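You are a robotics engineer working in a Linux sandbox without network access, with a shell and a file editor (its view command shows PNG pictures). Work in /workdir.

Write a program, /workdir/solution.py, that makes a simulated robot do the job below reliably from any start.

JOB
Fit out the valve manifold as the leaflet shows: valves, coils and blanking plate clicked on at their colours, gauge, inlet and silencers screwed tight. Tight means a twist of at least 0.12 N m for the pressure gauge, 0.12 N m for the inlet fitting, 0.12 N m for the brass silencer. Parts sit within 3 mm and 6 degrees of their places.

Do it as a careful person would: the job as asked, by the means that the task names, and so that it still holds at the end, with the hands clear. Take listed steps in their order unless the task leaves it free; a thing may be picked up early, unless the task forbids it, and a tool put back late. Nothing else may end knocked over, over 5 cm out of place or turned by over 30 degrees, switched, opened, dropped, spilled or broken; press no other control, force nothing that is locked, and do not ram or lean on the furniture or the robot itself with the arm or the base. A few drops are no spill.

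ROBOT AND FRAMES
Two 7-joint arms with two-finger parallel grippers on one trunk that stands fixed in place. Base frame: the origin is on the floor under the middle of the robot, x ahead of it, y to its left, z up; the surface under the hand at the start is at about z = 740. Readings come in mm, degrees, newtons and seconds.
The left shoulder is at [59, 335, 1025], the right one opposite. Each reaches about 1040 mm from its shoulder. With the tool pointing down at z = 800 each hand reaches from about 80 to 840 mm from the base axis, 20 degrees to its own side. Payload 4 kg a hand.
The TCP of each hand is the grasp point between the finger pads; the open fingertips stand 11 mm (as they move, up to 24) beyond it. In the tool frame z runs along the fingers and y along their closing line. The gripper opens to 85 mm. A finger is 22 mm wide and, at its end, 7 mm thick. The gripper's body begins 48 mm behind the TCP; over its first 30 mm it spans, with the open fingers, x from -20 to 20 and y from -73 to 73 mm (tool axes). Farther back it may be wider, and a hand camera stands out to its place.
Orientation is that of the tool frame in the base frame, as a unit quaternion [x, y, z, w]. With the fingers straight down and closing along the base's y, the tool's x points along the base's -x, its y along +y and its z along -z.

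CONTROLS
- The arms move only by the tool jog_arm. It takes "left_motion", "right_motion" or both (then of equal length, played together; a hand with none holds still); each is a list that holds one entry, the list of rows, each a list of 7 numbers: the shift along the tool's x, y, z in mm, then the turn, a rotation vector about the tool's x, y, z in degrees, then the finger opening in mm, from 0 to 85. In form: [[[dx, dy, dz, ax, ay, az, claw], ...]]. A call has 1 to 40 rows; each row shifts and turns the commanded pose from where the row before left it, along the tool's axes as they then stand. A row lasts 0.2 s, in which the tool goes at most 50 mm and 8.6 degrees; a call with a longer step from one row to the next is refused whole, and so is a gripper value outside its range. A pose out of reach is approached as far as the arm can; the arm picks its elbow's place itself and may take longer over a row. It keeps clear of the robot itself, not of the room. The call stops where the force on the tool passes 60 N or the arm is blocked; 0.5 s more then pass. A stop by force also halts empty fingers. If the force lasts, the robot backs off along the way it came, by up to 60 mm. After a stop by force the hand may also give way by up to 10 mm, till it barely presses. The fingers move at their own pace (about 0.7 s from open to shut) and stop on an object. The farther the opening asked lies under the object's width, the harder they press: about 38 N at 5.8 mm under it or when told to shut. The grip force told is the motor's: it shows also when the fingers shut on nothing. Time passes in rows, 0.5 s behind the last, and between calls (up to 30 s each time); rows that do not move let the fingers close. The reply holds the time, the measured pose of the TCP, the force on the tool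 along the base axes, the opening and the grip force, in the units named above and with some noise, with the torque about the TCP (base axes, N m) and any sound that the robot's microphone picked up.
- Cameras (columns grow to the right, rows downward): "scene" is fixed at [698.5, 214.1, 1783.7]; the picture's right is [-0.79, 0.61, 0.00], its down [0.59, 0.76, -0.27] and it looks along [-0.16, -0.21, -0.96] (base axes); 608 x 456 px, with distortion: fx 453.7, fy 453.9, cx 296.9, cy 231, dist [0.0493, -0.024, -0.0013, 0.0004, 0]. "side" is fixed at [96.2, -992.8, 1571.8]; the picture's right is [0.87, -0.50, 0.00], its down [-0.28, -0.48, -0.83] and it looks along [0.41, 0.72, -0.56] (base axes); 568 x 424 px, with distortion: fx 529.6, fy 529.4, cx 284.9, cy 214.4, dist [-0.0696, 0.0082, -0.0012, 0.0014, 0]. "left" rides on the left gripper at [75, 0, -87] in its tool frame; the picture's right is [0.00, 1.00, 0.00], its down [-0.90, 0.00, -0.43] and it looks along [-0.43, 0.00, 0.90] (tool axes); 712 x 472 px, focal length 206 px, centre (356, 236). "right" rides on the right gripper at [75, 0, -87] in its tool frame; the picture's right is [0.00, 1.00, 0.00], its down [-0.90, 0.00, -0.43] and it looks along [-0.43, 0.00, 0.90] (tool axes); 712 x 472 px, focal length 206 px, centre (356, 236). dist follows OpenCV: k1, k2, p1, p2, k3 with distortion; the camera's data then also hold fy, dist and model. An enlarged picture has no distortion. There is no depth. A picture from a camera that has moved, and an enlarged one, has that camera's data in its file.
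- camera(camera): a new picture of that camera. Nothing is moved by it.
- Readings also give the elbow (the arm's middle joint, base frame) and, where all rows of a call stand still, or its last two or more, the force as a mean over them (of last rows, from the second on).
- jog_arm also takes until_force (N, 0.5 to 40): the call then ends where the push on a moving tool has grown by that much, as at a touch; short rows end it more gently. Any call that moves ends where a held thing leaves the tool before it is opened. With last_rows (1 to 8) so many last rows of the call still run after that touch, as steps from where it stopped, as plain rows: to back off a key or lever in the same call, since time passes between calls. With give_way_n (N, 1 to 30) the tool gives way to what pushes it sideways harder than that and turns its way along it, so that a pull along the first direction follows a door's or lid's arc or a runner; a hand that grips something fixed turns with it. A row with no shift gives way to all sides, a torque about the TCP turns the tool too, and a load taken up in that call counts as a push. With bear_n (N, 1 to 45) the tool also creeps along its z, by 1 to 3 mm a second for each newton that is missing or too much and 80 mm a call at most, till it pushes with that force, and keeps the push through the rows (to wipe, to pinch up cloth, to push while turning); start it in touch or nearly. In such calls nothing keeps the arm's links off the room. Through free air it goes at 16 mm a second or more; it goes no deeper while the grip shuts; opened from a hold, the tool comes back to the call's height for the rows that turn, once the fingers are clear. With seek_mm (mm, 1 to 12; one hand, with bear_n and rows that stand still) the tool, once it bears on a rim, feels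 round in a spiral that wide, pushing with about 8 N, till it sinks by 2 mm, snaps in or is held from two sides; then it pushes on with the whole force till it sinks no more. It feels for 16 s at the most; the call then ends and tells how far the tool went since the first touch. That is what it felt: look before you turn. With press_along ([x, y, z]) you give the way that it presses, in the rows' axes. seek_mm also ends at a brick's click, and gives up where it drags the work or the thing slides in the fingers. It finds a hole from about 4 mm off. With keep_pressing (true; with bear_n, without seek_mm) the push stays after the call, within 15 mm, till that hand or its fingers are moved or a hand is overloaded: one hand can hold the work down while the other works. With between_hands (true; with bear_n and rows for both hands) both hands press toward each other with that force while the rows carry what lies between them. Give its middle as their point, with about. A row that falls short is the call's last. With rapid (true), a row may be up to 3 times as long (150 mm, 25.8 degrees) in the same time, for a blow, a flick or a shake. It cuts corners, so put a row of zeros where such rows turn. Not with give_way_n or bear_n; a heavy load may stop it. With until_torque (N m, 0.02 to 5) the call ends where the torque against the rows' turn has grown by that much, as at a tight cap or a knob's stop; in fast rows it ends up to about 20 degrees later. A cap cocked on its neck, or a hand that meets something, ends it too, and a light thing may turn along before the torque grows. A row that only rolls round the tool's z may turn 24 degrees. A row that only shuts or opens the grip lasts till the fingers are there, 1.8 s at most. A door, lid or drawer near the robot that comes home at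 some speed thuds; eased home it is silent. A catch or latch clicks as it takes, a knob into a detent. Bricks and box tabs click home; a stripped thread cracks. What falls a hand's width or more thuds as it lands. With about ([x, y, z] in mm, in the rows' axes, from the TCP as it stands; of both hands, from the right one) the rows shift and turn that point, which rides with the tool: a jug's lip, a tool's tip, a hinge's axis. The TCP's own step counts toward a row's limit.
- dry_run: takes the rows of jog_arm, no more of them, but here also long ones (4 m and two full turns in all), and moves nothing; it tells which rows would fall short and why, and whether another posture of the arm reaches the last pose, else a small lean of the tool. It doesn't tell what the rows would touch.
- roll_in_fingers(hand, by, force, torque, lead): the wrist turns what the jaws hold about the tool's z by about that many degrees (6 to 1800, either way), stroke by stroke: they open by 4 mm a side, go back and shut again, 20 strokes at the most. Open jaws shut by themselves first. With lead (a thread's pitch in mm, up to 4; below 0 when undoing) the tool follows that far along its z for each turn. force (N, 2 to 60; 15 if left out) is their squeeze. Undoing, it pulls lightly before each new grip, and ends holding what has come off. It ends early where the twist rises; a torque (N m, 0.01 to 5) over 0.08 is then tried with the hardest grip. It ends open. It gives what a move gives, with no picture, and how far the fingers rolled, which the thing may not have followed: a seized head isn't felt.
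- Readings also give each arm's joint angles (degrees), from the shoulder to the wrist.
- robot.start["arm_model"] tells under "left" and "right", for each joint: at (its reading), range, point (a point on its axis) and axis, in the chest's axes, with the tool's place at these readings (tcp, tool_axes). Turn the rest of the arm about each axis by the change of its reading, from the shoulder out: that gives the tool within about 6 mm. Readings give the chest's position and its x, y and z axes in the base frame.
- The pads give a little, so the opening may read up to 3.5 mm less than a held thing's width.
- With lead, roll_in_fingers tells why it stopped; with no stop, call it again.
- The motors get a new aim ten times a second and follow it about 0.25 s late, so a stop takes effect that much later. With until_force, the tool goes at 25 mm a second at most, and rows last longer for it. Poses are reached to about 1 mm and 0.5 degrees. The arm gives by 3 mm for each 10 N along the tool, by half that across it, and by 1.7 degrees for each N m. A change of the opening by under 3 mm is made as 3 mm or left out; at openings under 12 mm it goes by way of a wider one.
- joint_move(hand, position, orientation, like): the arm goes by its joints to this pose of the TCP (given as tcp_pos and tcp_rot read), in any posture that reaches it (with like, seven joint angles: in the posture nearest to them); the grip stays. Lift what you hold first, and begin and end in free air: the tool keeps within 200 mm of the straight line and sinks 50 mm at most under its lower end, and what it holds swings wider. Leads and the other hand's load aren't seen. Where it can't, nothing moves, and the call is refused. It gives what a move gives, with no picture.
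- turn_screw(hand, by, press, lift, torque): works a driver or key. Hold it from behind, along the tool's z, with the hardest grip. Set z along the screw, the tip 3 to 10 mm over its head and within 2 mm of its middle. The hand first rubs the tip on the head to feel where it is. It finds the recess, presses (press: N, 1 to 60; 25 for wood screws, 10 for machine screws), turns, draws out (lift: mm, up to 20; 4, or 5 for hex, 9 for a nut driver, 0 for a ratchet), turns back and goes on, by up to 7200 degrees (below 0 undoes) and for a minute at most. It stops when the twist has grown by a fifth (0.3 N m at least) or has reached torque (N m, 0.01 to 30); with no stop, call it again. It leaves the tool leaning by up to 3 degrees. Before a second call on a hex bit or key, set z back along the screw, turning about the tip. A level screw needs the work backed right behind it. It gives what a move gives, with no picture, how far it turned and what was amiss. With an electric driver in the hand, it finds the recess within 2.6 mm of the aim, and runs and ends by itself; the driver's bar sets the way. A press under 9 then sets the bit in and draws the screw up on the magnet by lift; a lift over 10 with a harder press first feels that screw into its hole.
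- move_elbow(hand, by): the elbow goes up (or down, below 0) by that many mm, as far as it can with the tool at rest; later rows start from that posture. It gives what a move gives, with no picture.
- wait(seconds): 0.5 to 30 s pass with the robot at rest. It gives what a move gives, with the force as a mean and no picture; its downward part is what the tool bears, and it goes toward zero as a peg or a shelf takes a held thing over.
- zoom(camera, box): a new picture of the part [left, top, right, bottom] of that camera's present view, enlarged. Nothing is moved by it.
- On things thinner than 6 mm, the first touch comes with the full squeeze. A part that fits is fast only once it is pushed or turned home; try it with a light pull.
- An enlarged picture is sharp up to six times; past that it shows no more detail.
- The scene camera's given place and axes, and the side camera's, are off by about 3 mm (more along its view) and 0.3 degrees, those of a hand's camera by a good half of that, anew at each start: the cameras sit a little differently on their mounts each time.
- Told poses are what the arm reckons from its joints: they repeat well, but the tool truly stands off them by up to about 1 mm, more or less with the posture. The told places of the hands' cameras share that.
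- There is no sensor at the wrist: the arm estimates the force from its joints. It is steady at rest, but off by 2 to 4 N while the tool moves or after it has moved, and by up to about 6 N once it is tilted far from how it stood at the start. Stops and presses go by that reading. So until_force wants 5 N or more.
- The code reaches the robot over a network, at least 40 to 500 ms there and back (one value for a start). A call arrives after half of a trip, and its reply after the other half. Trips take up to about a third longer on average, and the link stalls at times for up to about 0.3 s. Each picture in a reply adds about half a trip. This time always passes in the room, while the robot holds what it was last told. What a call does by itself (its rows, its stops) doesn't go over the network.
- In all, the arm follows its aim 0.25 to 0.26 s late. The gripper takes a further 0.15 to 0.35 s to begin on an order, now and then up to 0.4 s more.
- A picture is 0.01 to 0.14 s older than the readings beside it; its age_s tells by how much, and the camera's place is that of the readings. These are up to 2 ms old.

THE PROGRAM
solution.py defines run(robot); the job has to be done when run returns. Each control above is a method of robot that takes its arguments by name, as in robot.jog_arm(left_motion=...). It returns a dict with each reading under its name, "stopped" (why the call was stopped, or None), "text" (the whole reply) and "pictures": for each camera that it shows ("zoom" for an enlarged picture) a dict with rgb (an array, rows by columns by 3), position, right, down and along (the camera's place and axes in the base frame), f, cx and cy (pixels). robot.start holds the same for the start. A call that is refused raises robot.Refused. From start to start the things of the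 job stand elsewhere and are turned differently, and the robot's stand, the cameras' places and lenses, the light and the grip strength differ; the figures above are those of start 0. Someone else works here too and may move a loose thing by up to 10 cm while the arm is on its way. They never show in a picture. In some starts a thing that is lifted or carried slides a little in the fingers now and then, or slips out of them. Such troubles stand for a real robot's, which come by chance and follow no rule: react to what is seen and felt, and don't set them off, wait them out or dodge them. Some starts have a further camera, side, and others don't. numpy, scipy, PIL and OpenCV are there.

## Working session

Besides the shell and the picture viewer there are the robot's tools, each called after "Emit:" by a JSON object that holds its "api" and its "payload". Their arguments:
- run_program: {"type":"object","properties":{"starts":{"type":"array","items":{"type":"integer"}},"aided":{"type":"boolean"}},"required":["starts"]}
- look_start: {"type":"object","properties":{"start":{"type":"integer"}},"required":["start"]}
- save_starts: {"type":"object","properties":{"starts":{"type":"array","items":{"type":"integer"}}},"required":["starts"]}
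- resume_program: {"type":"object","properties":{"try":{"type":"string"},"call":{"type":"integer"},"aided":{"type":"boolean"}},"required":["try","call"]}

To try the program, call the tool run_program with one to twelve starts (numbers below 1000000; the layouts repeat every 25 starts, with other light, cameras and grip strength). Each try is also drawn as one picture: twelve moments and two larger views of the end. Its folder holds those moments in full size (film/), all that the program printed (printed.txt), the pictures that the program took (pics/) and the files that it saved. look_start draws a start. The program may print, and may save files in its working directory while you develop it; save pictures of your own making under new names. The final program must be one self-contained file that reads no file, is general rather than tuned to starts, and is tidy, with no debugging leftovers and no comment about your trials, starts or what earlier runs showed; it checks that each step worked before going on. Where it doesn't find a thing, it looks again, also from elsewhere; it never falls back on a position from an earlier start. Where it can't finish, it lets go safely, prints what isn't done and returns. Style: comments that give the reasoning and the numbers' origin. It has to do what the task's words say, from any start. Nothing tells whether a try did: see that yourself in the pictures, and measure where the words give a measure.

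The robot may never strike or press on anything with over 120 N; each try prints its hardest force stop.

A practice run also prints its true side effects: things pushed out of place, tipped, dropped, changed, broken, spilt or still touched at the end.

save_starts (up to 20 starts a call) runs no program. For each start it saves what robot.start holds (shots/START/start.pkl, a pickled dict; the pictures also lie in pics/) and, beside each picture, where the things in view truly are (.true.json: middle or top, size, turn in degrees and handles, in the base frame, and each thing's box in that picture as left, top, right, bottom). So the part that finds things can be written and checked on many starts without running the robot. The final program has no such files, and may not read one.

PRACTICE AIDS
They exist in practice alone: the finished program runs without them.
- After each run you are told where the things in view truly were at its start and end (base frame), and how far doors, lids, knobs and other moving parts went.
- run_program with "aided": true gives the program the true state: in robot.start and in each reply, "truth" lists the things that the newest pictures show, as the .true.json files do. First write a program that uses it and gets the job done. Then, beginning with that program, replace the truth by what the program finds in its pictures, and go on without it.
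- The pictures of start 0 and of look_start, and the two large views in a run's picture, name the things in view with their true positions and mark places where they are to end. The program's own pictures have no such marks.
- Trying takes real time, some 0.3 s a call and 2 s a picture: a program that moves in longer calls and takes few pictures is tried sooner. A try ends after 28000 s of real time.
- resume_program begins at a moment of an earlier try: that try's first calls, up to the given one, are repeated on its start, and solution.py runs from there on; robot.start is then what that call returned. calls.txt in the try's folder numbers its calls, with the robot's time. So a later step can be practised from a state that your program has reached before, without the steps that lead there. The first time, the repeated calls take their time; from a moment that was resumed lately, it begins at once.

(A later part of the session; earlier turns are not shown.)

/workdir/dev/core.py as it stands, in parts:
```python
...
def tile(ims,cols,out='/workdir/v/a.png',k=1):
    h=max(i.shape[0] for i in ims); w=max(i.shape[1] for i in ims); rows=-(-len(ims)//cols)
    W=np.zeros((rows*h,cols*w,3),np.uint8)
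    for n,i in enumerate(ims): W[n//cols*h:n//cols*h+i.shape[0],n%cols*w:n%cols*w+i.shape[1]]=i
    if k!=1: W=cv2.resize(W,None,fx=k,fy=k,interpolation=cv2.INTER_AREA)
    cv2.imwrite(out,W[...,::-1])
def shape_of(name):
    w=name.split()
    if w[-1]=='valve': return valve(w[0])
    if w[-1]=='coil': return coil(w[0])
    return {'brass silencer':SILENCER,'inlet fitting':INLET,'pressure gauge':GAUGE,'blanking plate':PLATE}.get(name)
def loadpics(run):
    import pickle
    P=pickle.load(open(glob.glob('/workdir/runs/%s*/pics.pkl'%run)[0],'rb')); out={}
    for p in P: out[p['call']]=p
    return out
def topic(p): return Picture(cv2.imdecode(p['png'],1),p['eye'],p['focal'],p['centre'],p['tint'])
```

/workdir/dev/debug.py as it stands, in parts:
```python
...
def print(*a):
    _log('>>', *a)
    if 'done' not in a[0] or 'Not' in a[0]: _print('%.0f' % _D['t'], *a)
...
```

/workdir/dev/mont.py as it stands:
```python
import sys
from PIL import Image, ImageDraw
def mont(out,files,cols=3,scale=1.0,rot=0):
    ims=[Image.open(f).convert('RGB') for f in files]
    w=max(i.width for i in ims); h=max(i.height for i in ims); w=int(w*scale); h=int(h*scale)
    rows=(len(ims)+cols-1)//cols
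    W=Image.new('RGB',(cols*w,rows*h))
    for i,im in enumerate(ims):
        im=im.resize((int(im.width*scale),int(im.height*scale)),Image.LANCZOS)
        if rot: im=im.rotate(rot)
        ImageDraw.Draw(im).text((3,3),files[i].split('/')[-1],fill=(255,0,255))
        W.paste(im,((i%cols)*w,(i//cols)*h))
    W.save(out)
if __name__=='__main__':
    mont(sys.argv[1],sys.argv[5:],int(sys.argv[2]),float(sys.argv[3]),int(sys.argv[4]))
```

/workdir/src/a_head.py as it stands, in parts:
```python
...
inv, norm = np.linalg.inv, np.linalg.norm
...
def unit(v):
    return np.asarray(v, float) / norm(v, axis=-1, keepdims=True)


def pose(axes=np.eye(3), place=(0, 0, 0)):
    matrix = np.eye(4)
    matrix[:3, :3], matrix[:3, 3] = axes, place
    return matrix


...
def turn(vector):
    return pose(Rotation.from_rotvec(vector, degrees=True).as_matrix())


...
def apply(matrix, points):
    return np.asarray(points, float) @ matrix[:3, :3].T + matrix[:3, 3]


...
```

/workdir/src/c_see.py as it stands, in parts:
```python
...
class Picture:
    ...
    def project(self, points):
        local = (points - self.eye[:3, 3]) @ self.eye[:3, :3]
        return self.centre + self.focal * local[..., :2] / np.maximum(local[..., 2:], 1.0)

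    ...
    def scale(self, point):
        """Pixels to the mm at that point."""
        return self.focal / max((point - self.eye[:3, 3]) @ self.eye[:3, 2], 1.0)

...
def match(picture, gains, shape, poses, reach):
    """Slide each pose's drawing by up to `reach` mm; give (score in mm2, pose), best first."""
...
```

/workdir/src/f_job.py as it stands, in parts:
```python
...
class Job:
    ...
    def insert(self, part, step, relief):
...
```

```bash
cd /workdir && python dev/lg.py 016_start3 0 3000 0; cat runs/016_start3/printed.txt | head -40; ls runs/016_start3 | head -20
```

```text
== 016_start3
157 #80 . jog_ r 30 [557.2 118.4 857.2] F [0.2 1.1 3.3] w 0.0 STOP stopped in row 8 (right hand): the held thing left the tool; the commanded pose is now the measured one
160 #82 >> rear silencer: the right arm was stopped: stopped in row 8 (right hand): the held thing left the tool; the commanded pose is now the measured one
346 #139 . roll r 0  [643.1 -168. 797.5] F [0.4 -1.3 1.9] w 32.0 STOP the twist at the wrist rose to the torque asked for rolled 119.0 3
348 #140 >> rear silencer: done
372 #154 o040_FAIL
384 #161 >> front silencer: it doesn't sit in the fingers as it should
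573 #209 . roll r 0  [590.9 -168.4 796.3] F [-0.1 -0.8 1.7] w 32.0 STOP the twist at the wrist rose to the torque asked for rolled 94.0 3
575 #210 >> front silencer: done
614 #231 >> inlet fitting: held like this it can't be put in
664 #261 . jog_ l 21 [467.1 179.7 852.4] F [-0.2 -0.5 0.1] w 0.0 STOP stopped in row 5 (left hand): the held thing left the tool; the commanded pose is now the measured one
667 #263 >> inlet fitting: the left arm was stopped: stopped in row 5 (left hand): the held thing left the tool; the commanded pose is now the measured one
848 #313 . roll l 0  [615.9 135.6 797.6] F [-0.5 0.6 -1.3] w 32.8 STOP the twist at the wrist rose to the torque asked for rolled 244.0 4
849 #314 >> inlet fitting: done
975 #342 . roll l 0  [616.6 74.8 806.9] F [1.2 0.2 -0.7] w 59.5 STOP the twist at the wrist rose to the torque asked for rolled 119.0 3
977 #343 >> pressure gauge: done
1066 #396 . jog_ r 2 [614.8 9.9 822.6] F [-2.2 -0.8 28.7] w 13.2 HEARD snap
1068 #398 >> red valve: done
1095 #411 . jog_ l 28 [735.8 -128.7 875. ] F [0. -0.7 1.7] w 9.2 STOP stopped in row 6 (left hand): the held thing left the tool; the commanded pose is now the measured one HEARD thud
1110 #418 >> yellow valve: the left arm was stopped: stopped in row 6 (left hand): the held thing left the tool; the commanded pose is now the measured one
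1241 #491 . jog_ l 2 [615.2 -28.6 822.2] F [-1. 2.1 25.7] w 13.5 HEARD snap
1243 #493 >> yellow valve: done
1268 #507 . jog_ l 22 uf [402. -98.3 809.7] F [-0.3 0.6 -1.3] w 39.5 STOP stopped in row 12 (left hand): the held thing left the tool; the commanded pose is now the measured one
1274 #510 >> green valve: something is on the spot where it was to be put
1353 #555 . jog_ r 2 [615.4 -70.1 822.4] F [-2.5 -3.2 22.6] w 13.5 HEARD snap
1355 #557 >> green valve: done
1380 #571 . jog_ l 8 [719.3 -63.4 867.1] F [-1. 0. 0.2] w 0.0 STOP stopped in row 5 (left hand): the held thing left the tool; the commanded pose is now the measured one
1383 #573 >> blanking plate: the left arm was stopped: stopped in row 5 (left hand): the held thing left the tool; the commanded pose is now the measured one
1428 #598 o114_FAIL
1441 #605 >> blanking plate: it is the wrong way round
1484 #630 >> blanking plate: it doesn't look the same twice
1498 #639 >> blanking plate: it doesn't look the same twice
1514 #648 >> blanking plate: it doesn't look the same twice
1529 #657 >> blanking plate: it doesn't look the same twice
1544 #666 >> blanking plate: it doesn't look the same twice
1559 #675 >> blanking plate: it doesn't look the same twice
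1575 #684 >> blanking plate: it doesn't look the same twice
1590 #693 >> blanking plate: it doesn't look the same twice
1605 #702 >> blanking plate: it doesn't look the same twice
1621 #711 >> blanking plate: it doesn't look the same twice
1636 #720 >> blanking plate: it doesn't look the same twice
1652 #729 >> blanking plate: it doesn't look the same twice
1686 #752 . jog_ r 2 [630.2 5.3 837.2] F [4.4 -0.4 3.6] w 24.0 HEARD pop
1706 #771 . jog_ r 2 [632.7 7.7 849. ] F [-2. -1.6 22.3] w 14.0 HEARD snap
1709 #773 >> red coil: done
1761 #815 . jog_ r 2 [633.3 -31.4 848.5] F [-2.6 -1. 23.4] w 13.2 HEARD snap
1763 #817 >> yellow coil: done
1816 #858 . jog_ r 2 [633.6 -70.6 848.8] F [-1.9 -1.5 23.4] w 12.8 HEARD snap
1818 #860 >> green coil: done
1838 #872 >> blanking plate: it doesn't look the same twice
1852 #881 >> blanking plate: it doesn't look the same twice
1867 #890 >> blanking plate: it doesn't look the same twice
1882 #899 >> blanking plate: it doesn't look the same twice
1896 #908 >> blanking plate: it doesn't look the same twice
1911 #917 >> blanking plate: it doesn't look the same twice
1926 #926 >> blanking plate: it doesn't look the same twice
1941 #935 >> blanking plate: it doesn't look the same twice
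1957 #944 >> blanking plate: it doesn't look the same twice
1973 #953 >> blanking plate: it doesn't look the same twice
1988 #962 >> blanking plate: it doesn't look the same twice
2004 #971 >> blanking plate: it doesn't look the same twice
2019 #980 >> blanking plate: it doesn't look the same twice
2034 #989 >> blanking plate: it doesn't look the same twice
2039 #991 >> Not done: blanking plate
160 rear silencer: the right arm was stopped: stopped in row 8 (right hand): the held thing left the tool; the commanded pose is now the measured one
384 front silencer: it doesn't sit in the fingers as it should
614 inlet fitting: held like this it can't be put in
667 inlet fitting: the left arm was stopped: stopped in row 5 (left hand): the held thing left the tool; the commanded pose is now the measured one
1110 yellow valve: the left arm was stopped: stopped in row 6 (left hand): the held thing left the tool; the commanded pose is now the measured one
1274 green valve: something is on the spot where it was to be put
1383 blanking plate: the left arm was stopped: stopped in row 5 (left hand): the held thing left the tool; the commanded pose is now the measured one
1441 blanking plate: it is the wrong way round
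1484 blanking plate: it doesn't look the same twice
1498 blanking plate: it doesn't look the same twice
1514 blanking plate: it doesn't look the same twice
1529 blanking plate: it doesn't look the same twice
1544 blanking plate: it doesn't look the same twice
1559 blanking plate: it doesn't look the same twice
1575 blanking plate: it doesn't look the same twice
1590 blanking plate: it doesn't look the same twice
1605 blanking plate: it doesn't look the same twice
1621 blanking plate: it doesn't look the same twice
1636 blanking plate: it doesn't look the same twice
1652 blanking plate: it doesn't look the same twice
1838 blanking plate: it doesn't look the same twice
1852 blanking plate: it doesn't look the same twice
1867 blanking plate: it doesn't look the same twice
1882 blanking plate: it doesn't look the same twice
1896 blanking plate: it doesn't look the same twice
1911 blanking plate: it doesn't look the same twice
1926 blanking plate: it doesn't look the same twice
1941 blanking plate: it doesn't look the same twice
1957 blanking plate: it doesn't look the same twice
1973 blanking plate: it doesn't look the same twice
1988 blanking plate: it doesn't look the same twice
2004 blanking plate: it doesn't look the same twice
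2019 blanking plate: it doesn't look the same twice
2034 blanking plate: it doesn't look the same twice
2039 Not done: blanking plate
t 2039 calls 991 pics 234 cpu 375
calls.txt
film
film.png
log.txt
o000_holder.jpg
o001_red_valve.jpg
o002_yellow_valve.jpg
o003_green_valve.jpg
o004_rear_silencer.jpg
o005_front_silencer.jpg
o006_red_coil.jpg
o007_yellow_coil.jpg
o008_green_coil.jpg
o009_blanking_plate.jpg
o010_pressure_gauge.jpg
o011_inlet_fitting.jpg
o012_red_valve.jpg
o013_red_valve.jpg
o014_yellow_valve.jpg
o015_green_valve.jpg
```

```bash
cd /workdir && python dev/lg.py 016_start3 1660 1712 2; python dev/lg.py 016_start3 1383 1500 1
```

```text
== 016_start3
1661 #734 . jog_ r 14 [527.1 -113.6 866.7] F [-0.3 -2. 2.2] w 85.2
1661 #735 -> near [526.1 -112.4 752.4] [525.3 -114.9 739.7] z[0 0 100] x[100 -1 0] ERR [-0.7 -0.9 -0.3] truth tilt 0 yaw -135.0 o155
1661 #735 -> right w 24 16 final tool [527. -116.6 773. ] z[-9 9 -99] x[-69 71 13] to [633. 7.8 831.9] z[7 11 -99] x[50 86 13]
1661 #735 pick
1664 #737 . jog_ r 4 [527.4 -117.1 866.9] F [-1.9 1. 1.3] w 40.0
1668 #738 . jog_ r 20 uf [526.6 -115.9 772.9] F [0. -0.9 4. ] w 40.0
1670 #739 . jog_ r 3 [526.7 -116.9 773.1] F [0.9 -0.4 3.9] w 40.0
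1671 #740 . jog_ r 1 [526.8 -116.5 773.3] F [0.2 -0.2 2.1] w 24.0
1671 #740 insert red coil
1675 #742 . jog_ r 16 [633.2 8. 873.1] F [-0.8 -2.1 1.7] w 24.0
1676 #743 . jog_ r 3 uf [633.2 7.9 882.1] F [-1. -0.6 0.9] w 24.0
1676 #744 -> [633.7 9.1 849.1] z[0 1 100] x[87 -50 0] held [-3.1 -0.2 32.9] z[14 0 -99] x[0 100 0] ERR [-1.3 -0.8 0.1] truth tilt 0 yaw 151.0 o156
1676 #744 fit base q0.48 [-1.7 -0.9 0.2]
1678 #745 . jog_ r 4 [631.4 7.9 860.9] F [0.4 -0.5 3.1] w 24.0
1680 #746 . jog_ r 3 [632.5 7.2 861. ] F [-0.3 -0.6 1.9] w 24.0
1681 #747 . jog_ r 3 [631.3 8.1 861.1] F [0.9 -1.1 1.7] w 24.0
1681 #747 press
1682 #748 . jog_ r 2 [632.2 7.8 857.2] F [0.2 -2.4 3.6] w 24.0
1683 #749 . jog_ r 2 [632. 7.3 852.2] F [3.1 1.5 3.6] w 24.0
1684 #750 . jog_ r 2 [632.2 7.5 848.1] F [3.2 1.3 4.3] w 24.0
1685 #751 . jog_ r 2 [632.1 7.5 844.3] F [4.3 0.4 5.6] w 24.0
1686 #752 . jog_ r 2 [630.2 5.3 837.2] F [4.4 -0.4 3.6] w 24.0 HEARD pop
1687 #753 . jog_ r 2 [630.2 5.5 834.6] F [4. 0.7 6.9] w 24.0
1688 #754 . jog_ r 2 [630.3 5.4 834.3] F [5.1 1. 9.3] w 24.0
1689 #755 . jog_ r 2 [630.4 5.4 834.2] F [4. 0.2 13. ] w 24.0
1690 #756 . jog_ r 2 [630.8 5.6 833.5] F [3.8 -0.1 15.7] w 24.0
1691 #757 . jog_ r 2 [631.3 5.8 834.4] F [3.3 -0.1 3.7] w 24.0
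1692 #758 . jog_ r 1 [630.3 4.7 833.2] F [-0.6 0.2 2.2] w 40.0
1694 #759 . jog_ r 5 [630.8 4.7 878.5] F [0.7 0.2 1.9] w 40.0
1694 #759 fasten red coil
1696 #761 . jog_ r 6 [634.2 10.8 864.7] F [-1.6 -1.4 3.2] w 40.0
1697 #762 . jog_ r 1 [634.2 10.7 864.8] F [-1.6 -1.5 3.2] w 85.2
1697 #763 -> near [634.2 9.9 811.6] [633.6 7.3 798.8] z[0 0 100] x[85 -52 0] ERR [-0.4 -1.7 -2.2] truth tilt 0 yaw 151.0 o157
1697 #763 click red coil right
1700 #765 . jog_ r 3 [633.4 7.2 866.2] F [0.1 -0.1 2.2] w 13.2
1701 #766 . jog_ r 4 uf [634. 6.6 852.7] F [-0.3 -0.3 3.8] w 13.2
1702 #767 . jog_ r 3 [634.3 7.5 853.8] F [-1.1 -0.5 2.8] w 13.2
1702 #767 press
1703 #768 . jog_ r 2 [634.1 7.7 851.1] F [-0.4 -0.6 5.1] w 13.2
1704 #769 . jog_ r 2 [634.6 7.4 850.7] F [0.4 -0.2 10.9] w 13.2
1705 #770 . jog_ r 2 [633.3 7.7 850. ] F [-1.9 -0.4 15.9] w 13.5
1706 #771 . jog_ r 2 [632.7 7.7 849. ] F [-2. -1.6 22.3] w 14.0 HEARD snap
1707 #772 . jog_ r 2 [631.6 7.8 849.8] F [-0.1 -2.5 3.1] w 13.2
1709 #773 . jog_ r 5 [632.7 7.5 893.9] F [-2.1 -1.5 0.5] w 13.2
1709 #773 >> red coil: done
1709 #773 -> right w 24 16 final tool [436. -208.8 773. ] z[-11 7 -99] x[-85 51 13] to [633. -32.2 831.9] z[7 11 -99] x[50 86 13]
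== 016_start3
1392 #581 -> near [526.2 -112.2 752.6] [526. -111.6 739.4] z[0 0 100] x[100 -6 0] ERR [-0. 2.4 -0.6] truth tilt 0 yaw -135.0 o109
1392 #582 -> near [433.9 -207.9 752.6] [434. -207.7 739.6] z[0 0 100] x[100 -6 0] ERR [0. -0.7 -0.4] truth tilt 0 yaw -135.0 o110
1392 #583 -> near [679.7 -341.6 752.6] [679.6 -341.3 739.5] z[0 0 100] x[100 8 0] ERR [-0.4 -0.3 -0.5] truth tilt 0 yaw -32.0 o111
1392 #584 -> near [745.3 -49.8 747.6] [740.9 -41.9 750.3] z[56 -83 0] x[-83 -56 0] ERR [-0.6 2.5 -0.7] truth tilt 90 yaw -59.0 o112
1392 #584 -> right w 16 16 stage tool [740.7 -51.7 771.5] z[21 15 -97] x[80 54 26] to [445.1 197.2 771.7] z[22 13 -97] x[84 48 26]
1414 #590 -> near [745.4 -48.5 750.3] [748.7 -58.2 750.5] z[-56 83 0] x[83 56 0] ERR [-1.8 -0.6 -0.5] truth tilt 90 yaw -59.0 o113
1414 #590 -> right w 16 16 stage tool [739.6 -54.7 771.6] z[21 14 -97] x[80 54 26] to [445.1 2.8 771.7] z[22 -13 -97] x[84 -48 26]
1428 #598 o114_FAIL
1428 #598 let_go
1441 #605 >> blanking plate: it is the wrong way round
1441 #605 survey
1454 #614 -> near [526.4 -112.6 752.6] [526.1 -112.4 739.4] z[0 0 100] x[100 -8 0] ERR [0.1 1.6 -0.6] truth tilt 0 yaw -135.0 o115
1454 #615 -> near [433.7 -207.4 752.6] [434. -207.6 739.6] z[0 0 100] x[100 -1 0] ERR [-0. -0.6 -0.4] truth tilt 0 yaw -135.0 o116
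1454 #616 -> near [679.6 -340.9 752.6] [679.5 -341.2 739.5] z[0 0 100] x[99 13 0] ERR [-0.5 -0.2 -0.5] truth tilt 0 yaw -32.0 o117
1454 #617 -> near [455.5 -2.4 747.6] [459.3 4.4 750.3] z[-49 -87 0] x[87 -49 0] ERR [0.4 0.4 -0.7] truth tilt 90 yaw -121.0 o118
1454 #617 -> left w 64 16 stage tool [448.3 -14.9 764.6] z[35 61 -71] x[-35 -61 -71] to [457.1 12.3 761.8] z[-35 -61 -71] x[-35 -61 71]
1470 #622 -> near [455.4 -2.6 750.3] [452.5 -7.3 751.3] z[50 87 0] x[87 -50 0] ERR [1.5 2.6 0.3] truth tilt 90 yaw -121.0 o119
1470 #622 -> left w 64 16 stage tool [463.5 12. 765.6] z[-35 -61 -71] x[-35 -61 71] to [457.1 12.3 761.8] z[-35 -61 -71] x[35 61 -71]
1475 #625 -> near [456.5 -0.4 751.3] [458.3 3.7 750.2] z[-50 -87 0] x[-87 50 0] ERR [-0.7 -0.2 -0.8] truth tilt 90 yaw -121.0 o120
1475 #625 -> left w 64 16 stage tool [447.3 -15.6 764.4] z[35 61 -71] x[-35 -61 -71] to [457.1 12.3 761.8] z[-35 -61 -71] x[-35 -61 71]
1480 #627 . move l 0  [463.4 12.6 866.5] F [-1.7 -1.7 0.5] w 85.2
1484 #630 -> near [454.3 -3.2 750.2] [452.4 -7.5 751.3] z[50 87 0] x[87 -50 0] ERR [1.3 2.4 0.3] truth tilt 90 yaw -121.0 o121
1484 #630 -> left w 64 16 stage tool [463.4 11.8 765.5] z[-35 -61 -71] x[-35 -61 71] to [457.1 12.3 761.8] z[-35 -61 -71] x[35 61 -71]
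1484 #630 >> blanking plate: it doesn't look the same twice
1484 #630 -> left w 64 16 stage tool [463.4 11.8 765.5] z[-35 -61 -71] x[-35 -61 71] to [457.1 12.3 761.8] z[-35 -61 -71] x[35 61 -71]
1490 #633 -> near [456.3 -0.6 751.3] [458.9 3.3 750.3] z[-50 -87 0] x[-87 50 0] ERR [-0.1 -0.6 -0.7] truth tilt 90 yaw -121.0 o122
1490 #633 -> left w 64 16 stage tool [447.8 -16. 764.5] z[35 61 -71] x[-35 -61 -71] to [457.1 12.3 761.8] z[-35 -61 -71] x[-35 -61 71]
1494 #636 -> near [454.9 -3.6 750.3] [452.6 -7.4 751.3] z[50 87 0] x[87 -50 0] ERR [1.5 2.6 0.3] truth tilt 90 yaw -121.0 o123
1494 #636 -> left w 64 16 stage tool [463.6 11.9 765.6] z[-35 -61 -71] x[-35 -61 71] to [457.1 12.3 761.8] z[-35 -61 -71] x[35 61 -71]
1498 #639 -> near [456.5 -0.4 751.3] [458.3 3.2 750.4] z[-50 -87 0] x[-87 50 0] ERR [-0.6 -0.8 -0.6] truth tilt 90 yaw -121.0 o124
1498 #639 -> left w 64 16 stage tool [447.3 -16.1 764.6] z[35 61 -71] x[-35 -61 -71] to [457.1 12.3 761.8] z[-35 -61 -71] x[-35 -61 71]
1498 #639 >> blanking plate: it doesn't look the same twice
1498 #639 -> left w 64 16 stage tool [447.3 -16.1 764.6] z[35 61 -71] x[-35 -61 -71] to [457.1 12.3 761.8] z[-35 -61 -71] x[-35 -61 71]
```

```bash
cd /workdir && python dev/mont.py v/a.png 3 0.6 0 runs/016_start3/o112* runs/016_start3/o113* runs/016_start3/o114* runs/016_start3/o118* runs/016_start3/o119* runs/016_start3/o120*
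```

```text
(no output)
```

View /workdir/v/a.png

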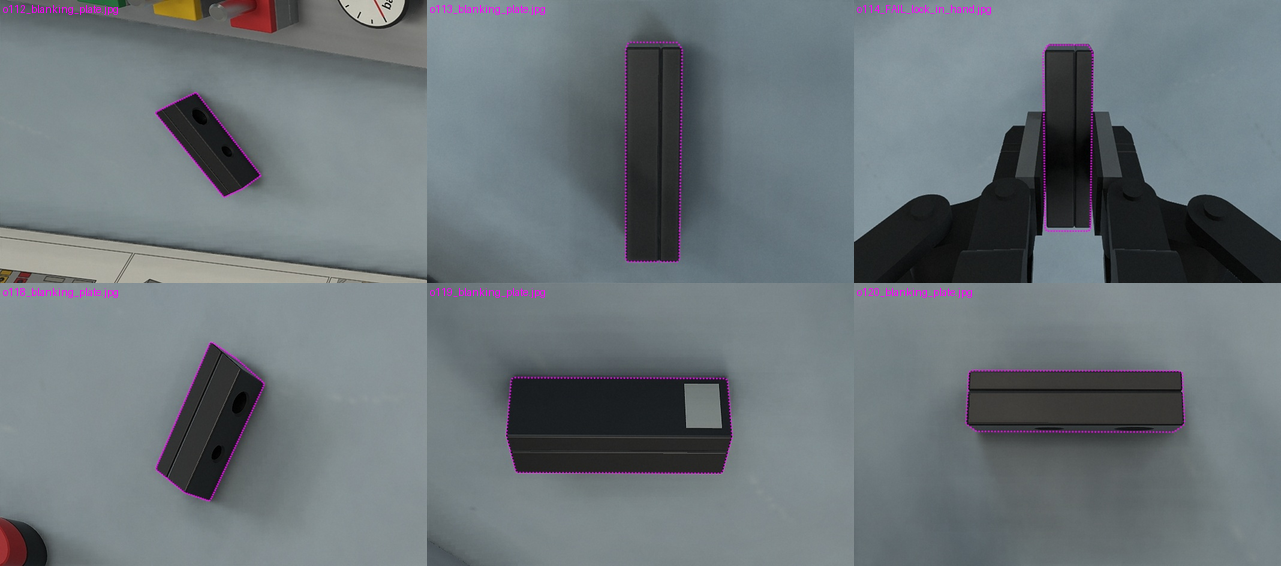

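```bash
cd /workdir && python dev/lg.py 016_start0 0 3000 1 | grep -n -i -E "inlet|held" | head -60 | cut -c1-220; ls runs/016_start0/o*inlet*
```

```text
29:101 #52 -> [441.6 69. 829.2] z[86 49 -15] x[-49 87 0] held [0.5 21.4 18.4] z[1 -100 1] x[-100 -1 0] ERR [-0.9 0.5 -1. ] truth tilt 97 yaw -57.0 o013
33:134 #68 -> [643.3 -218.8 790.6] z[1 0 100] x[100 1 -1] held [-11.6 0.1 32.8] z[79 -1 -61] x[-1 -100 0] ERR [-0.5 -1.7 -1.9] truth tilt 2 yaw 151.0 o015
55:349 #131 -> [592.6 -218.7 789.2] z[3 0 100] x[-50 -87 1] held [12.2 -0.1 33.9] z[-81 1 -59] x[-1 -100 -1] ERR [1.2 -0.7 0.7] truth tilt 1 yaw 151.0 o028
65:496 #168 -> [619.9 74.7 791.1] z[-12 37 92] x[-97 -26 -2] held [-18.8 0. 26.4] z[92 -2 -38] x[-2 -100 1] ERR [1. -4.2 -2.6] truth tilt 0 yaw -75.0 o031
68:510 #175 >> inlet fitting: held like this it can't be put in
82:570 #204 -> [617.8 85.2 793.3] z[6 13 99] x[-27 -95 14] held [-0.3 0.2 32.2] z[14 2 -99] x[-99 0 -14] ERR [0.7 1.4 3.7] truth tilt 1 yaw 105.0 o042
84:580 #212 -> [617.9 85. 792.5] z[1 5 100] x[-27 -96 5] held [0.4 0.4 31. ] z[20 2 -98] x[-98 0 -20] ERR [1.1 1.8 5. ] truth tilt 6 yaw 105.0 o043
86:590 #220 -> [616.9 86.1 790.8] z[2 1 100] x[-27 -96 2] held [1. 0.5 31.7] z[22 2 -98] x[-98 0 -22] ERR [1.2 1.3 5.3] truth tilt 6 yaw 105.0 o044
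90:616 #236 >> inlet fitting: it doesn't go in
104:675 #266 -> [617. 85.9 794.3] z[-4 -15 99] x[-26 -95 -15] held [-0.8 0.2 31.1] z[15 0 -99] x[99 0 15] ERR [-0.6 -2.5 3.6] truth tilt 0 yaw 105.0 o055
106:688 #276 -> [616.5 85.1 790.2] z[0 -1 100] x[-26 -97 -1] held [-0.3 0.1 31.4] z[16 -1 -99] x[99 0 16] ERR [-0.5 -2.1 3.7] truth tilt 7 yaw 105.0 o056
108:700 #286 -> [617.5 83.8 792.4] z[-2 -4 100] x[-26 -96 -5] held [0.1 0.2 29.9] z[20 0 -98] x[98 0 20] ERR [-0.9 -1.9 5.9] truth tilt 6 yaw 105.0 o057
111:715 #293 >> inlet fitting: held like this it can't be put in
125:770 #322 -> [617.1 84.9 793.2] z[13 6 99] x[-86 -49 14] held [0.1 0.4 31.8] z[14 2 -99] x[-99 0 -14] ERR [2.3 0.9 3.6] truth tilt 0 yaw -120.0 o068
127:784 #333 -> [618.3 84.8 791.5] z[6 4 100] x[-87 -49 7] held [0.6 0.5 30.5] z[21 1 -98] x[-98 0 -21] ERR [2.4 0.4 5. ] truth tilt 4 yaw -120.0 o069
129:796 #343 -> [617.8 83.1 790.7] z[1 0 100] x[-87 -50 1] held [1.1 0.4 30.9] z[22 1 -98] x[-98 0 -22] ERR [2. 0.1 5.2] truth tilt 6 yaw -120.0 o070
132:820 #357 >> inlet fitting: it doesn't go in
146:879 #387 -> [617.6 84.3 793.4] z[7 -12 99] x[49 -86 -14] held [0.2 0.1 32.1] z[14 0 -99] x[99 0 14] ERR [0.7 -2.6 3.8] truth tilt 0 yaw -90.0 o081
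148:890 #396 -> [616.2 83.9 791.3] z[2 -4 100] x[50 -87 -4] held [0.8 0.1 30.8] z[18 0 -98] x[98 0 18] ERR [0.5 -1.7 4.7] truth tilt 6 yaw -90.0 o082
150:902 #406 -> [616.8 83.5 789.3] z[1 0 100] x[50 -87 -1] held [1.3 0.1 31.2] z[19 0 -98] x[98 0 19] ERR [0.9 -1.5 4.8] truth tilt 7 yaw -90.0 o083
153:926 #419 >> inlet fitting: it doesn't go in
167:990 #450 -> [618.1 84.6 790. ] z[-1 -1 100] x[26 97 1] held [0.2 0.1 35.3] z[0 0 -100] x[0 -100 0] ERR [-0. -0.5 -0.5] truth tilt 1 yaw -14.0 o094
172:1118 #470 >> inlet fitting: done
176:1142 #483 -> [618. 24.7 789.9] z[0 0 100] x[97 -26 0] held [-0.1 0.2 45.6] z[0 0 -100] x[0 100 0] ERR [-0. -0.3 0.4] truth tilt 1 yaw -128.0 o097
185:1292 #519 -> [451. -0.7 819.1] z[-1 -3 100] x[-87 50 1] held [12.5 0.9 29.6] z[-81 0 -58] x[-1 -100 0] ERR [-0.3 -1.7 0. ] truth tilt 1 yaw 60.0 o100
189:1330 #538 -> [617.5 -40. 798. ] z[0 0 100] x[100 0 0] held [-0. 0.1 29.5] z[0 0 -100] x[0 -100 0] ERR [-0.5 2.1 -1. ] truth tilt 0 yaw -90.0 o102
201:1407 #577 -> [616.9 -80. 797.9] z[0 1 100] x[100 0 0] held [-13.3 -0.3 25.9] z[80 0 -61] x[0 100 0] ERR [-1.2 0.2 -2.1] truth tilt 0 yaw -90.0 o107
215:1487 #621 -> [416.1 -211.4 852.4] z[49 86 14] x[87 -49 -4] held [10.5 -0.2 22. ] z[-86 0 -51] x[-2 -100 3] ERR [1.4 1.5 -1.6] truth tilt 90 yaw 7.0 o112
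219:1528 #640 -> [616.4 -120.3 797.9] z[0 0 100] x[100 0 0] held [-13.8 -0.3 25.1] z[79 0 -61] x[0 100 0] ERR [-0.6 -0.2 -2.1] truth tilt 0 yaw -90.0 o114
231:1604 #681 -> [615.9 -158.3 796.1] z[-2 0 100] x[100 0 2] held [-2.2 -0.6 27.1] z[38 -2 -93] x[1 100 -1] ERR [-1.3 -1.3 -1.9] truth tilt 0 yaw -90.0 o119
239:1657 #714 -> [633.5 -39.2 847.6] z[0 1 100] x[97 -26 0] held [0.2 -0.7 33.9] z[1 0 -100] x[0 100 0] ERR [-1.5 -1.1 -0.4] truth tilt 0 yaw -80.0 o122
247:1712 #755 -> [633.3 -80.9 847.3] z[0 2 100] x[97 -26 1] held [-1. -0.9 33.8] z[1 -1 -100] x[0 100 -1] ERR [-1.7 -1.7 -0.7] truth tilt 0 yaw 3.0 o125
255:1766 #793 -> [633.7 -120.8 847.6] z[0 1 100] x[97 -26 0] held [-0.3 -0.2 33.7] z[1 0 -100] x[0 100 0] ERR [-1.3 -0.7 -1.4] truth tilt 0 yaw -152.0 o128
runs/016_start0/o011_inlet_fitting.jpg
runs/016_start0/o026_inlet_fitting.jpg
runs/016_start0/o030_inlet_fitting.jpg
runs/016_start0/o031_hand_inlet_fitting.jpg
runs/016_start0/o040_inlet_fitting.jpg
runs/016_start0/o041_inlet_fitting.jpg
runs/016_start0/o042_hand_inlet_fitting.jpg
runs/016_start0/o043_hand_inlet_fitting.jpg
runs/016_start0/o044_hand_inlet_fitting.jpg
runs/016_start0/o053_inlet_fitting.jpg
runs/016_start0/o054_inlet_fitting.jpg
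runs/016_start0/o055_hand_inlet_fitting.jpg
runs/016_start0/o056_hand_inlet_fitting.jpg
runs/016_start0/o057_hand_inlet_fitting.jpg
runs/016_start0/o066_inlet_fitting.jpg
runs/016_start0/o067_inlet_fitting.jpg
runs/016_start0/o068_hand_inlet_fitting.jpg
runs/016_start0/o069_hand_inlet_fitting.jpg
runs/016_start0/o070_hand_inlet_fitting.jpg
runs/016_start0/o079_inlet_fitting.jpg
runs/016_start0/o080_inlet_fitting.jpg
runs/016_start0/o081_hand_inlet_fitting.jpg
runs/016_start0/o082_hand_inlet_fitting.jpg
runs/016_start0/o083_hand_inlet_fitting.jpg
runs/016_start0/o092_inlet_fitting.jpg
runs/016_start0/o093_inlet_fitting.jpg
runs/016_start0/o094_hand_inlet_fitting.jpg
runs/016_start0/o095_inlet_fitting.jpg
```

```bash
cd /workdir && cat > dev/t11.py <<'E'
import sys; sys.path.insert(0,'/workdir/dev')
from core import *
P=loadpics('016_start0'); ims=[]
for call in (168,204,212,450):
    p=P[call]; pic=topic(p)
    t=[t for t in p['truth'] if 'inlet' in t['name']][0]; print(call,t)
    c=pic.project(np.array(t['centre'],float)).astype(int)
    x0,y0=max(c[0]-90,0),max(c[1]-100,0)
    ims.append(cv2.resize(pic.rgb[y0:y0+200,x0:x0+180],None,fx=2,fy=2,interpolation=cv2.INTER_CUBIC))
    print(pic.scale(np.array(t['centre'],float)))
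tile(ims,4)
E
python dev/t11.py
```

```text
168 {'name': 'inlet fitting', 'centre': [617.0, 85.0, 809.0], 'size': [22.0, 25.0, 33.0], 'yaw': -75.0, 'tilt': 0, 'foot_top_z': [792.0, 825.0]}
5.659763661091504
204 {'name': 'inlet fitting', 'centre': [618.0, 86.0, 806.0], 'size': [22.0, 25.0, 33.0], 'yaw': 105.0, 'tilt': 1, 'foot_top_z': [789.0, 823.0]}
5.116076843083831
212 {'name': 'inlet fitting', 'centre': [617.0, 84.0, 804.0], 'size': [22.0, 25.0, 33.0], 'yaw': 105.0, 'tilt': 6, 'foot_top_z': [786.0, 822.0]}
5.348659312914514
450 {'name': 'inlet fitting', 'centre': [618.0, 85.0, 807.0], 'size': [22.0, 25.0, 33.0], 'yaw': -14.0, 'tilt': 1, 'foot_top_z': [790.0, 823.0]}
4.965719833818207
```

View /workdir/v/a.png

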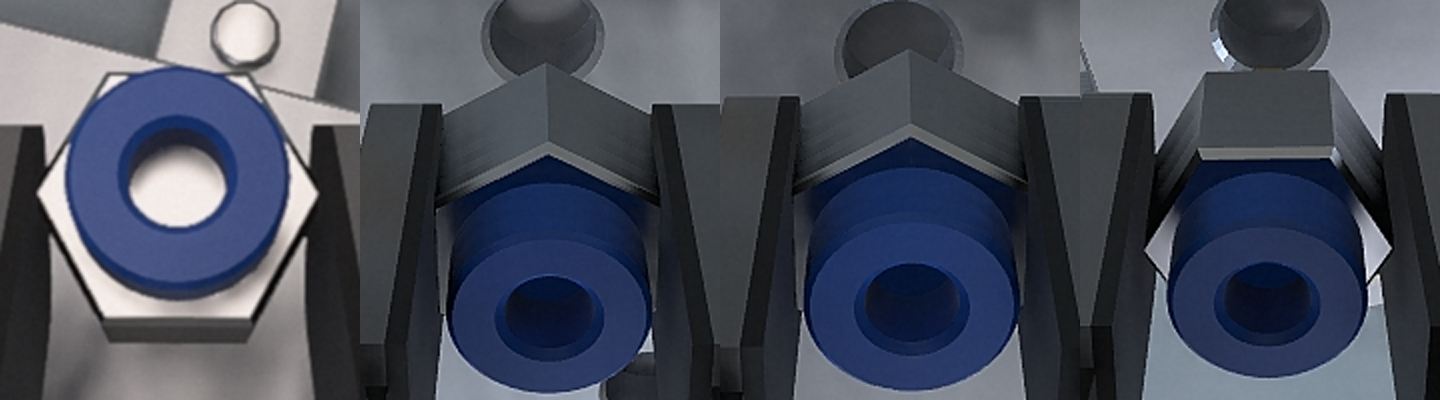

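```bash
cd /workdir && for r in 016_start2 016_start3 016_start8; do python dev/lg.py $r 0 3000 1 | grep -E "held \[|==|left the tool" | sed -E 's/-> \[[^]]*\] //; s/ x\[[^]]*\] held/ held/; s/ x\[[^]]*\] ERR/ ERR/; s/truth //' | cut -c1-130; done
```

```text
== 016_start2
98 #54 z[49 -86 -12] held [-16. 0.2 17.1] z[99 0 11] ERR [0.4 -0.6 0.4] tilt 98 yaw -63.0 o013
137 #73 z[0 -3 100] held [-12.1 -1.2 33.2] z[77 1 -63] ERR [-0.1 -0.1 0.4] tilt 1 yaw -90.0 o015
289 #113 z[49 86 -17] held [15.2 -0.1 15.6] z[-99 0 16] ERR [0.5 1.6 -2.2] tilt 101 yaw 22.0 o018
320 #128 . jog_ l 24 [504.1 -86.8 870.1] F [-0.4 -2.1 -1.8] w 0.0 STOP stopped in row 10 (left hand): the held thing left the tool
324 #130 >> front silencer: the left arm was stopped: stopped in row 10 (left hand): the held thing left the tool; the commanded p
392 #161 z[49 -87 -11] held [-17. -1.1 17.3] z[100 1 10] ERR [0.5 1.7 -0.3] tilt 98 yaw 25.0 o031
426 #179 z[2 -2 100] held [-12.2 -1.1 33.1] z[78 2 -63] ERR [-0.1 0.2 -0.6] tilt 1 yaw -150.0 o033
567 #212 z[50 86 1] held [16. 0. 18.2] z[-100 -1 0] ERR [-0.6 -0.1 0.3] tilt 90 yaw -92.0 o036
605 #229 z[1 1 100] held [-12.1 -0. 31.8] z[79 -1 -61] ERR [-0.1 -0.9 -0.5] tilt 1 yaw 75.0 o038
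746 #260 z[0 0 100] held [-4.5 0.3 46.2] z[13 0 -99] ERR [-0. -0.3 -0.7] tilt 1 yaw -115.0 o041
904 #291 z[0 0 100] held [-13.5 -1. 31.5] z[79 0 -61] ERR [-0.4 -0. -0.5] tilt 0 yaw -90.0 o044
961 #324 . jog_ r 19 [663.9 -332.8 866.9] F [-0.7 1.4 0.9] w 0.0 STOP stopped in row 5 (right hand): the held thing left the tool;
965 #326 >> yellow valve: the right arm was stopped: stopped in row 5 (right hand): the held thing left the tool; the commanded po
1025 #354 z[50 87 1] held [-17.3 -0.6 15.2] z[99 0 -14] ERR [-0.1 1.2 0. ] tilt 90 yaw -81.0 o054
1058 #370 z[-1 -1 100] held [-13.7 -0.1 26.9] z[79 -1 -61] ERR [-0.5 -0.3 0.2] tilt 0 yaw -90.0 o056
1124 #408 z[-50 87 -1] held [-14.7 0.2 6.5] z[86 0 51] ERR [0. -0.7 -0.7] tilt 90 yaw 69.0 o059
1160 #425 z[0 0 100] held [-12.6 -0.3 28.8] z[70 0 -71] ERR [-0.4 0.2 -0.9] tilt 0 yaw -90.0 o061
1226 #464 z[-2 -8 100] held [0.4 -0.5 24.3] z[5 -1 -100] ERR [-0.6 0.3 -0.3] tilt 3 yaw -90.0 o064
1278 #499 z[0 0 100] held [-0.4 -0.8 33.2] z[0 -1 -100] ERR [-0.1 0.5 -0.2] tilt 0 yaw -142.0 o067
1346 #545 z[0 1 100] held [-2.3 -0.9 34.4] z[14 0 -99] ERR [-0.6 0.8 -0.8] tilt 0 yaw 2.0 o070
1417 #591 z[0 1 100] held [0.9 -0.7 34.1] z[0 -1 -100] ERR [-0.2 0.5 0.5] tilt 0 yaw -91.0 o073
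== 016_start3
157 #80 . jog_ r 30 [557.2 118.4 857.2] F [0.2 1.1 3.3] w 0.0 STOP stopped in row 8 (right hand): the held thing left the tool; th
160 #82 >> rear silencer: the right arm was stopped: stopped in row 8 (right hand): the held thing left the tool; the commanded po
234 #116 z[-2 -3 100] held [-12.2 -0.3 31. ] z[78 -2 -63] ERR [-0.1 -1.2 -0.8] tilt 2 yaw -135.0 o037
460 #191 z[1 0 100] held [11.8 -0.1 31.5] z[-80 0 -60] ERR [1.5 0.4 -0.1] tilt 1 yaw 173.0 o052
600 #224 z[-3 -13 99] held [-13.2 -0. 25.6] z[87 0 -49] ERR [-0.2 1.4 -0.8] tilt 0 yaw 76.0 o055
664 #261 . jog_ l 21 [467.1 179.7 852.4] F [-0.2 -0.5 0.1] w 0.0 STOP stopped in row 5 (left hand): the held thing left the tool; 
667 #263 >> inlet fitting: the left arm was stopped: stopped in row 5 (left hand): the held thing left the tool; the commanded pos
726 #294 z[0 0 100] held [-14.9 -0.7 29.8] z[79 0 -61] ERR [-0.7 -0.7 -1.3] tilt 0 yaw 45.0 o076
866 #326 z[-3 1 100] held [0.3 -0.1 45.9] z[0 -3 -100] ERR [-1.6 -0.1 -0.9] tilt 1 yaw 163.0 o079
1001 #357 z[51 -86 -7] held [14.5 -0.5 5. ] z[-90 1 45] ERR [-0.9 -0.8 -0.1] tilt 93 yaw -61.0 o082
1039 #376 z[0 0 100] held [-12.2 -0.3 26.9] z[71 1 -71] ERR [-0.1 -1. -0.7] tilt 0 yaw -90.0 o084
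1095 #411 . jog_ l 28 [735.8 -128.7 875. ] F [0. -0.7 1.7] w 9.2 STOP stopped in row 6 (left hand): the held thing left the tool; 
1110 #418 >> yellow valve: the left arm was stopped: stopped in row 6 (left hand): the held thing left the tool; the commanded pos
1176 #448 z[0 0 100] held [9.9 -1.1 32. ] z[-61 0 -80] ERR [-2.1 -1.4 0.5] tilt 0 yaw 60.0 o094
1213 #470 z[0 -2 100] held [-4.3 -0.3 34.5] z[15 0 -99] ERR [-0. 1.9 -1.1] tilt 1 yaw -90.0 o096
1264 #505 z[51 -86 0] held [-16.9 -0.6 10.5] z[99 0 13] ERR [0.2 2.3 -1.4] tilt 89 yaw 125.0 o099
1268 #507 . jog_ l 22 uf [402. -98.3 809.7] F [-0.3 0.6 -1.3] w 39.5 STOP stopped in row 12 (left hand): the held thing left the t
1328 #537 z[0 0 100] held [-13.5 -0.3 26.8] z[71 0 -70] ERR [-0.2 -1.5 -1.3] tilt 0 yaw -90.0 o106
1380 #571 . jog_ l 8 [719.3 -63.4 867.1] F [-1. 0. 0.2] w 0.0 STOP stopped in row 5 (left hand): the held thing left the tool; the
1383 #573 >> blanking plate: the left arm was stopped: stopped in row 5 (left hand): the held thing left the tool; the commanded p
1676 #744 z[0 1 100] held [-3.1 -0.2 32.9] z[14 0 -99] ERR [-1.3 -0.8 0.1] tilt 0 yaw 151.0 o156
1730 #787 z[1 1 100] held [-2.8 -0.2 33.2] z[14 0 -99] ERR [-0.9 -0.5 0.2] tilt 0 yaw 137.0 o159
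1784 #829 z[0 0 100] held [0.5 -0.2 33.6] z[0 0 -100] ERR [-0.9 -1.2 -0. ] tilt 0 yaw 52.0 o162
== 016_start8
113 #55 z[45 -77 -45] held [12.5 -0.1 7.3] z[-76 0 65] ERR [-2.2 2. -0.4] tilt 97 yaw -63.0 o013
151 #72 z[0 -2 100] held [-12.9 0.1 32.5] z[78 0 -62] ERR [-0.8 0.4 -0.4] tilt 0 yaw -76.0 o015
291 #103 z[99 -1 -11] held [-13.4 -0.9 29.7] z[85 1 -53] ERR [-1.4 0.7 1.1] tilt 98 yaw -2.0 o018
321 #119 z[-1 1 100] held [-11.9 0. 32.6] z[79 1 -62] ERR [0.4 -0.4 -1.9] tilt 1 yaw 75.0 o020
464 #153 z[0 -2 100] held [-13.9 -0. 33. ] z[78 0 -62] ERR [-1.3 -0.5 0.4] tilt 1 yaw -76.0 o023
618 #192 z[-1 0 100] held [0.3 -0.3 46.3] z[-1 -1 -100] ERR [-1.4 -0.9 -0.1] tilt 0 yaw 65.0 o026
764 #227 z[51 -86 0] held [16.8 -0.1 7.8] z[-96 1 26] ERR [-0.9 0.1 -0.2] tilt 89 yaw 163.0 o029
798 #243 z[0 1 100] held [-14.6 -0.1 24.8] z[80 0 -60] ERR [-0.9 -0. -0.4] tilt 0 yaw -90.0 o031
869 #281 z[0 0 100] held [-13.9 -0.1 28.9] z[79 0 -61] ERR [-1.7 0. -0.3] tilt 0 yaw -90.0 o034
932 #315 z[-1 0 100] held [-12.7 0.1 31. ] z[71 -1 -71] ERR [-1.6 0.5 -0.6] tilt 1 yaw -90.0 o037
997 #354 z[-1 -1 100] held [-0.3 -0.2 23.1] z[-1 -1 -100] ERR [-1.5 0.1 -1. ] tilt 1 yaw -90.0 o040
1042 #384 z[1 1 100] held [-1.1 -0.1 34.6] z[14 0 -99] ERR [-0.8 -0.9 -2. ] tilt 1 yaw -23.0 o043
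1100 #427 z[0 1 100] held [-0.6 0. 34.1] z[1 0 -100] ERR [-1.9 -0.3 -1.6] tilt 0 yaw -77.0 o046
1153 #463 z[1 1 100] held [-2.6 0.2 33.8] z[14 0 -99] ERR [-1. -0. -1.] tilt 0 yaw 104.0 o049
```

```bash
cd /workdir && cat > dev/hand_set.py <<'E'
"""Collect the in-hand pictures of runs with the planned hold and the truth."""
import sys; sys.path.insert(0,'/workdir/dev')
from core import *
import re,pickle
def vec(s): return np.array(s.split(),float)
def poses(l):
    out=[]
    for t,z,x in re.findall(r'\[([^\]]*)\] z\[([^\]]*)\] x\[([^\]]*)\]',l):
        z=unit(vec(z)); x=vec(x); x=unit(x-z*(z@x)); out.append(pose(np.c_[x,np.cross(z,x),z],vec(t)))
    return out
def collect(run):
    P=loadpics(run); rows=[]; place=None; name=None; held=None; first=False
    for l in open(glob.glob('/workdir/runs/%s*/log.txt'%run)[0]):
        try: call=int(l[8:12])
        except: continue
        b=l[12:].strip()
        if b.startswith('carry'): name=b[6:].strip()
        if b.startswith('-> near') and poses(b): place=poses(b)[0]
        m=re.match(r'-> (left|right) w (\S+) \d+ (final|stage)',b)
        if m: tool=poses(b)[0]; w=float(m[2]); kind=m[3]; side=m[1]; plan=(tool,place)
        if b.startswith('pick'): first=True
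        if (' held ' in b and b.startswith('->') or 'FAIL_look' in b) and first:
            first=False; p=P[call]; sh=shape_of('brass silencer' if 'silencer' in name else name)
            tool,pl=plan
            held=inv(tool)@pl
            if sh.sides>1:   # the planner used one of the like turns
                c=[held@turn(Z*360*k/sh.sides) for k in range(sh.sides)]
                ax=0 if (abs(w-24.2)<.1 or abs(w-25.4)<.1 or abs(w-12.7)<.1 or abs(w-16.6)<.1 or sh.sides>6) else 1
                held=max(c,key=lambda h:abs(h[1,ax]))
            tr=[t for t in p['truth'] if t['name'].split()[-1]==name.split()[-1] and ('silencer' in name or t['name']==name)]
            if not tr: continue
            m_=apply(p['tool']@held,sh.middle); t=min(tr,key=lambda t:norm(t['centre']-m_))
            rows.append(dict(run=run,call=call,name=name,kind=kind,width=w,held=held,pic=p,truth=t))
    return rows
if __name__=='__main__':
    rows=sum((collect(r) for r in sys.argv[1:]),[])
    pickle.dump(rows,open('/workdir/dev/hand.pkl','wb'))
    for r in rows:
        sh=shape_of('brass silencer' if 'silencer' in r['name'] else r['name']); T=r['pic']['tool']; pl=T@r['held']
        d=(r['truth']['centre']-apply(pl,sh.middle))@T[:3,:3]; dt=r['truth']['tilt']-np.degrees(np.arccos(pl[2,2]))
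        if norm(d)>2.5 or abs(dt)>3: print(r['run'][4:],r['call'],r['name'],r['kind'],r['width'],d.round(1),'dtilt %.0f'%dt)
    print(len(rows))
E
python dev/hand_set.py 014_start1 016_start0 016_start2 016_start3 016_start8
```

```text
start0 68 rear silencer final 24.2 [ 1.4 -0.4 -2.1] dtilt 1
start0 681 blanking plate final 64.0 [2.7 0.6 0.3] dtilt -0
start2 113 front silencer stage 24.2 [ 1.  -0.5 -2.5] dtilt 3
start3 224 inlet fitting final 25.4 [ 2.9 -0.6 -2.7] dtilt -0
start3 470 yellow valve final 64.0 [ 0.6 -0.4  4.8] dtilt 1
82/workdir/dev/hand_set.py:40: RuntimeWarning: invalid value encountered in arccos
  d=(r['truth']['centre']-apply(pl,sh.middle))@T[:3,:3]; dt=r['truth']['tilt']-np.degrees(np.arccos(pl[2,2]))
```

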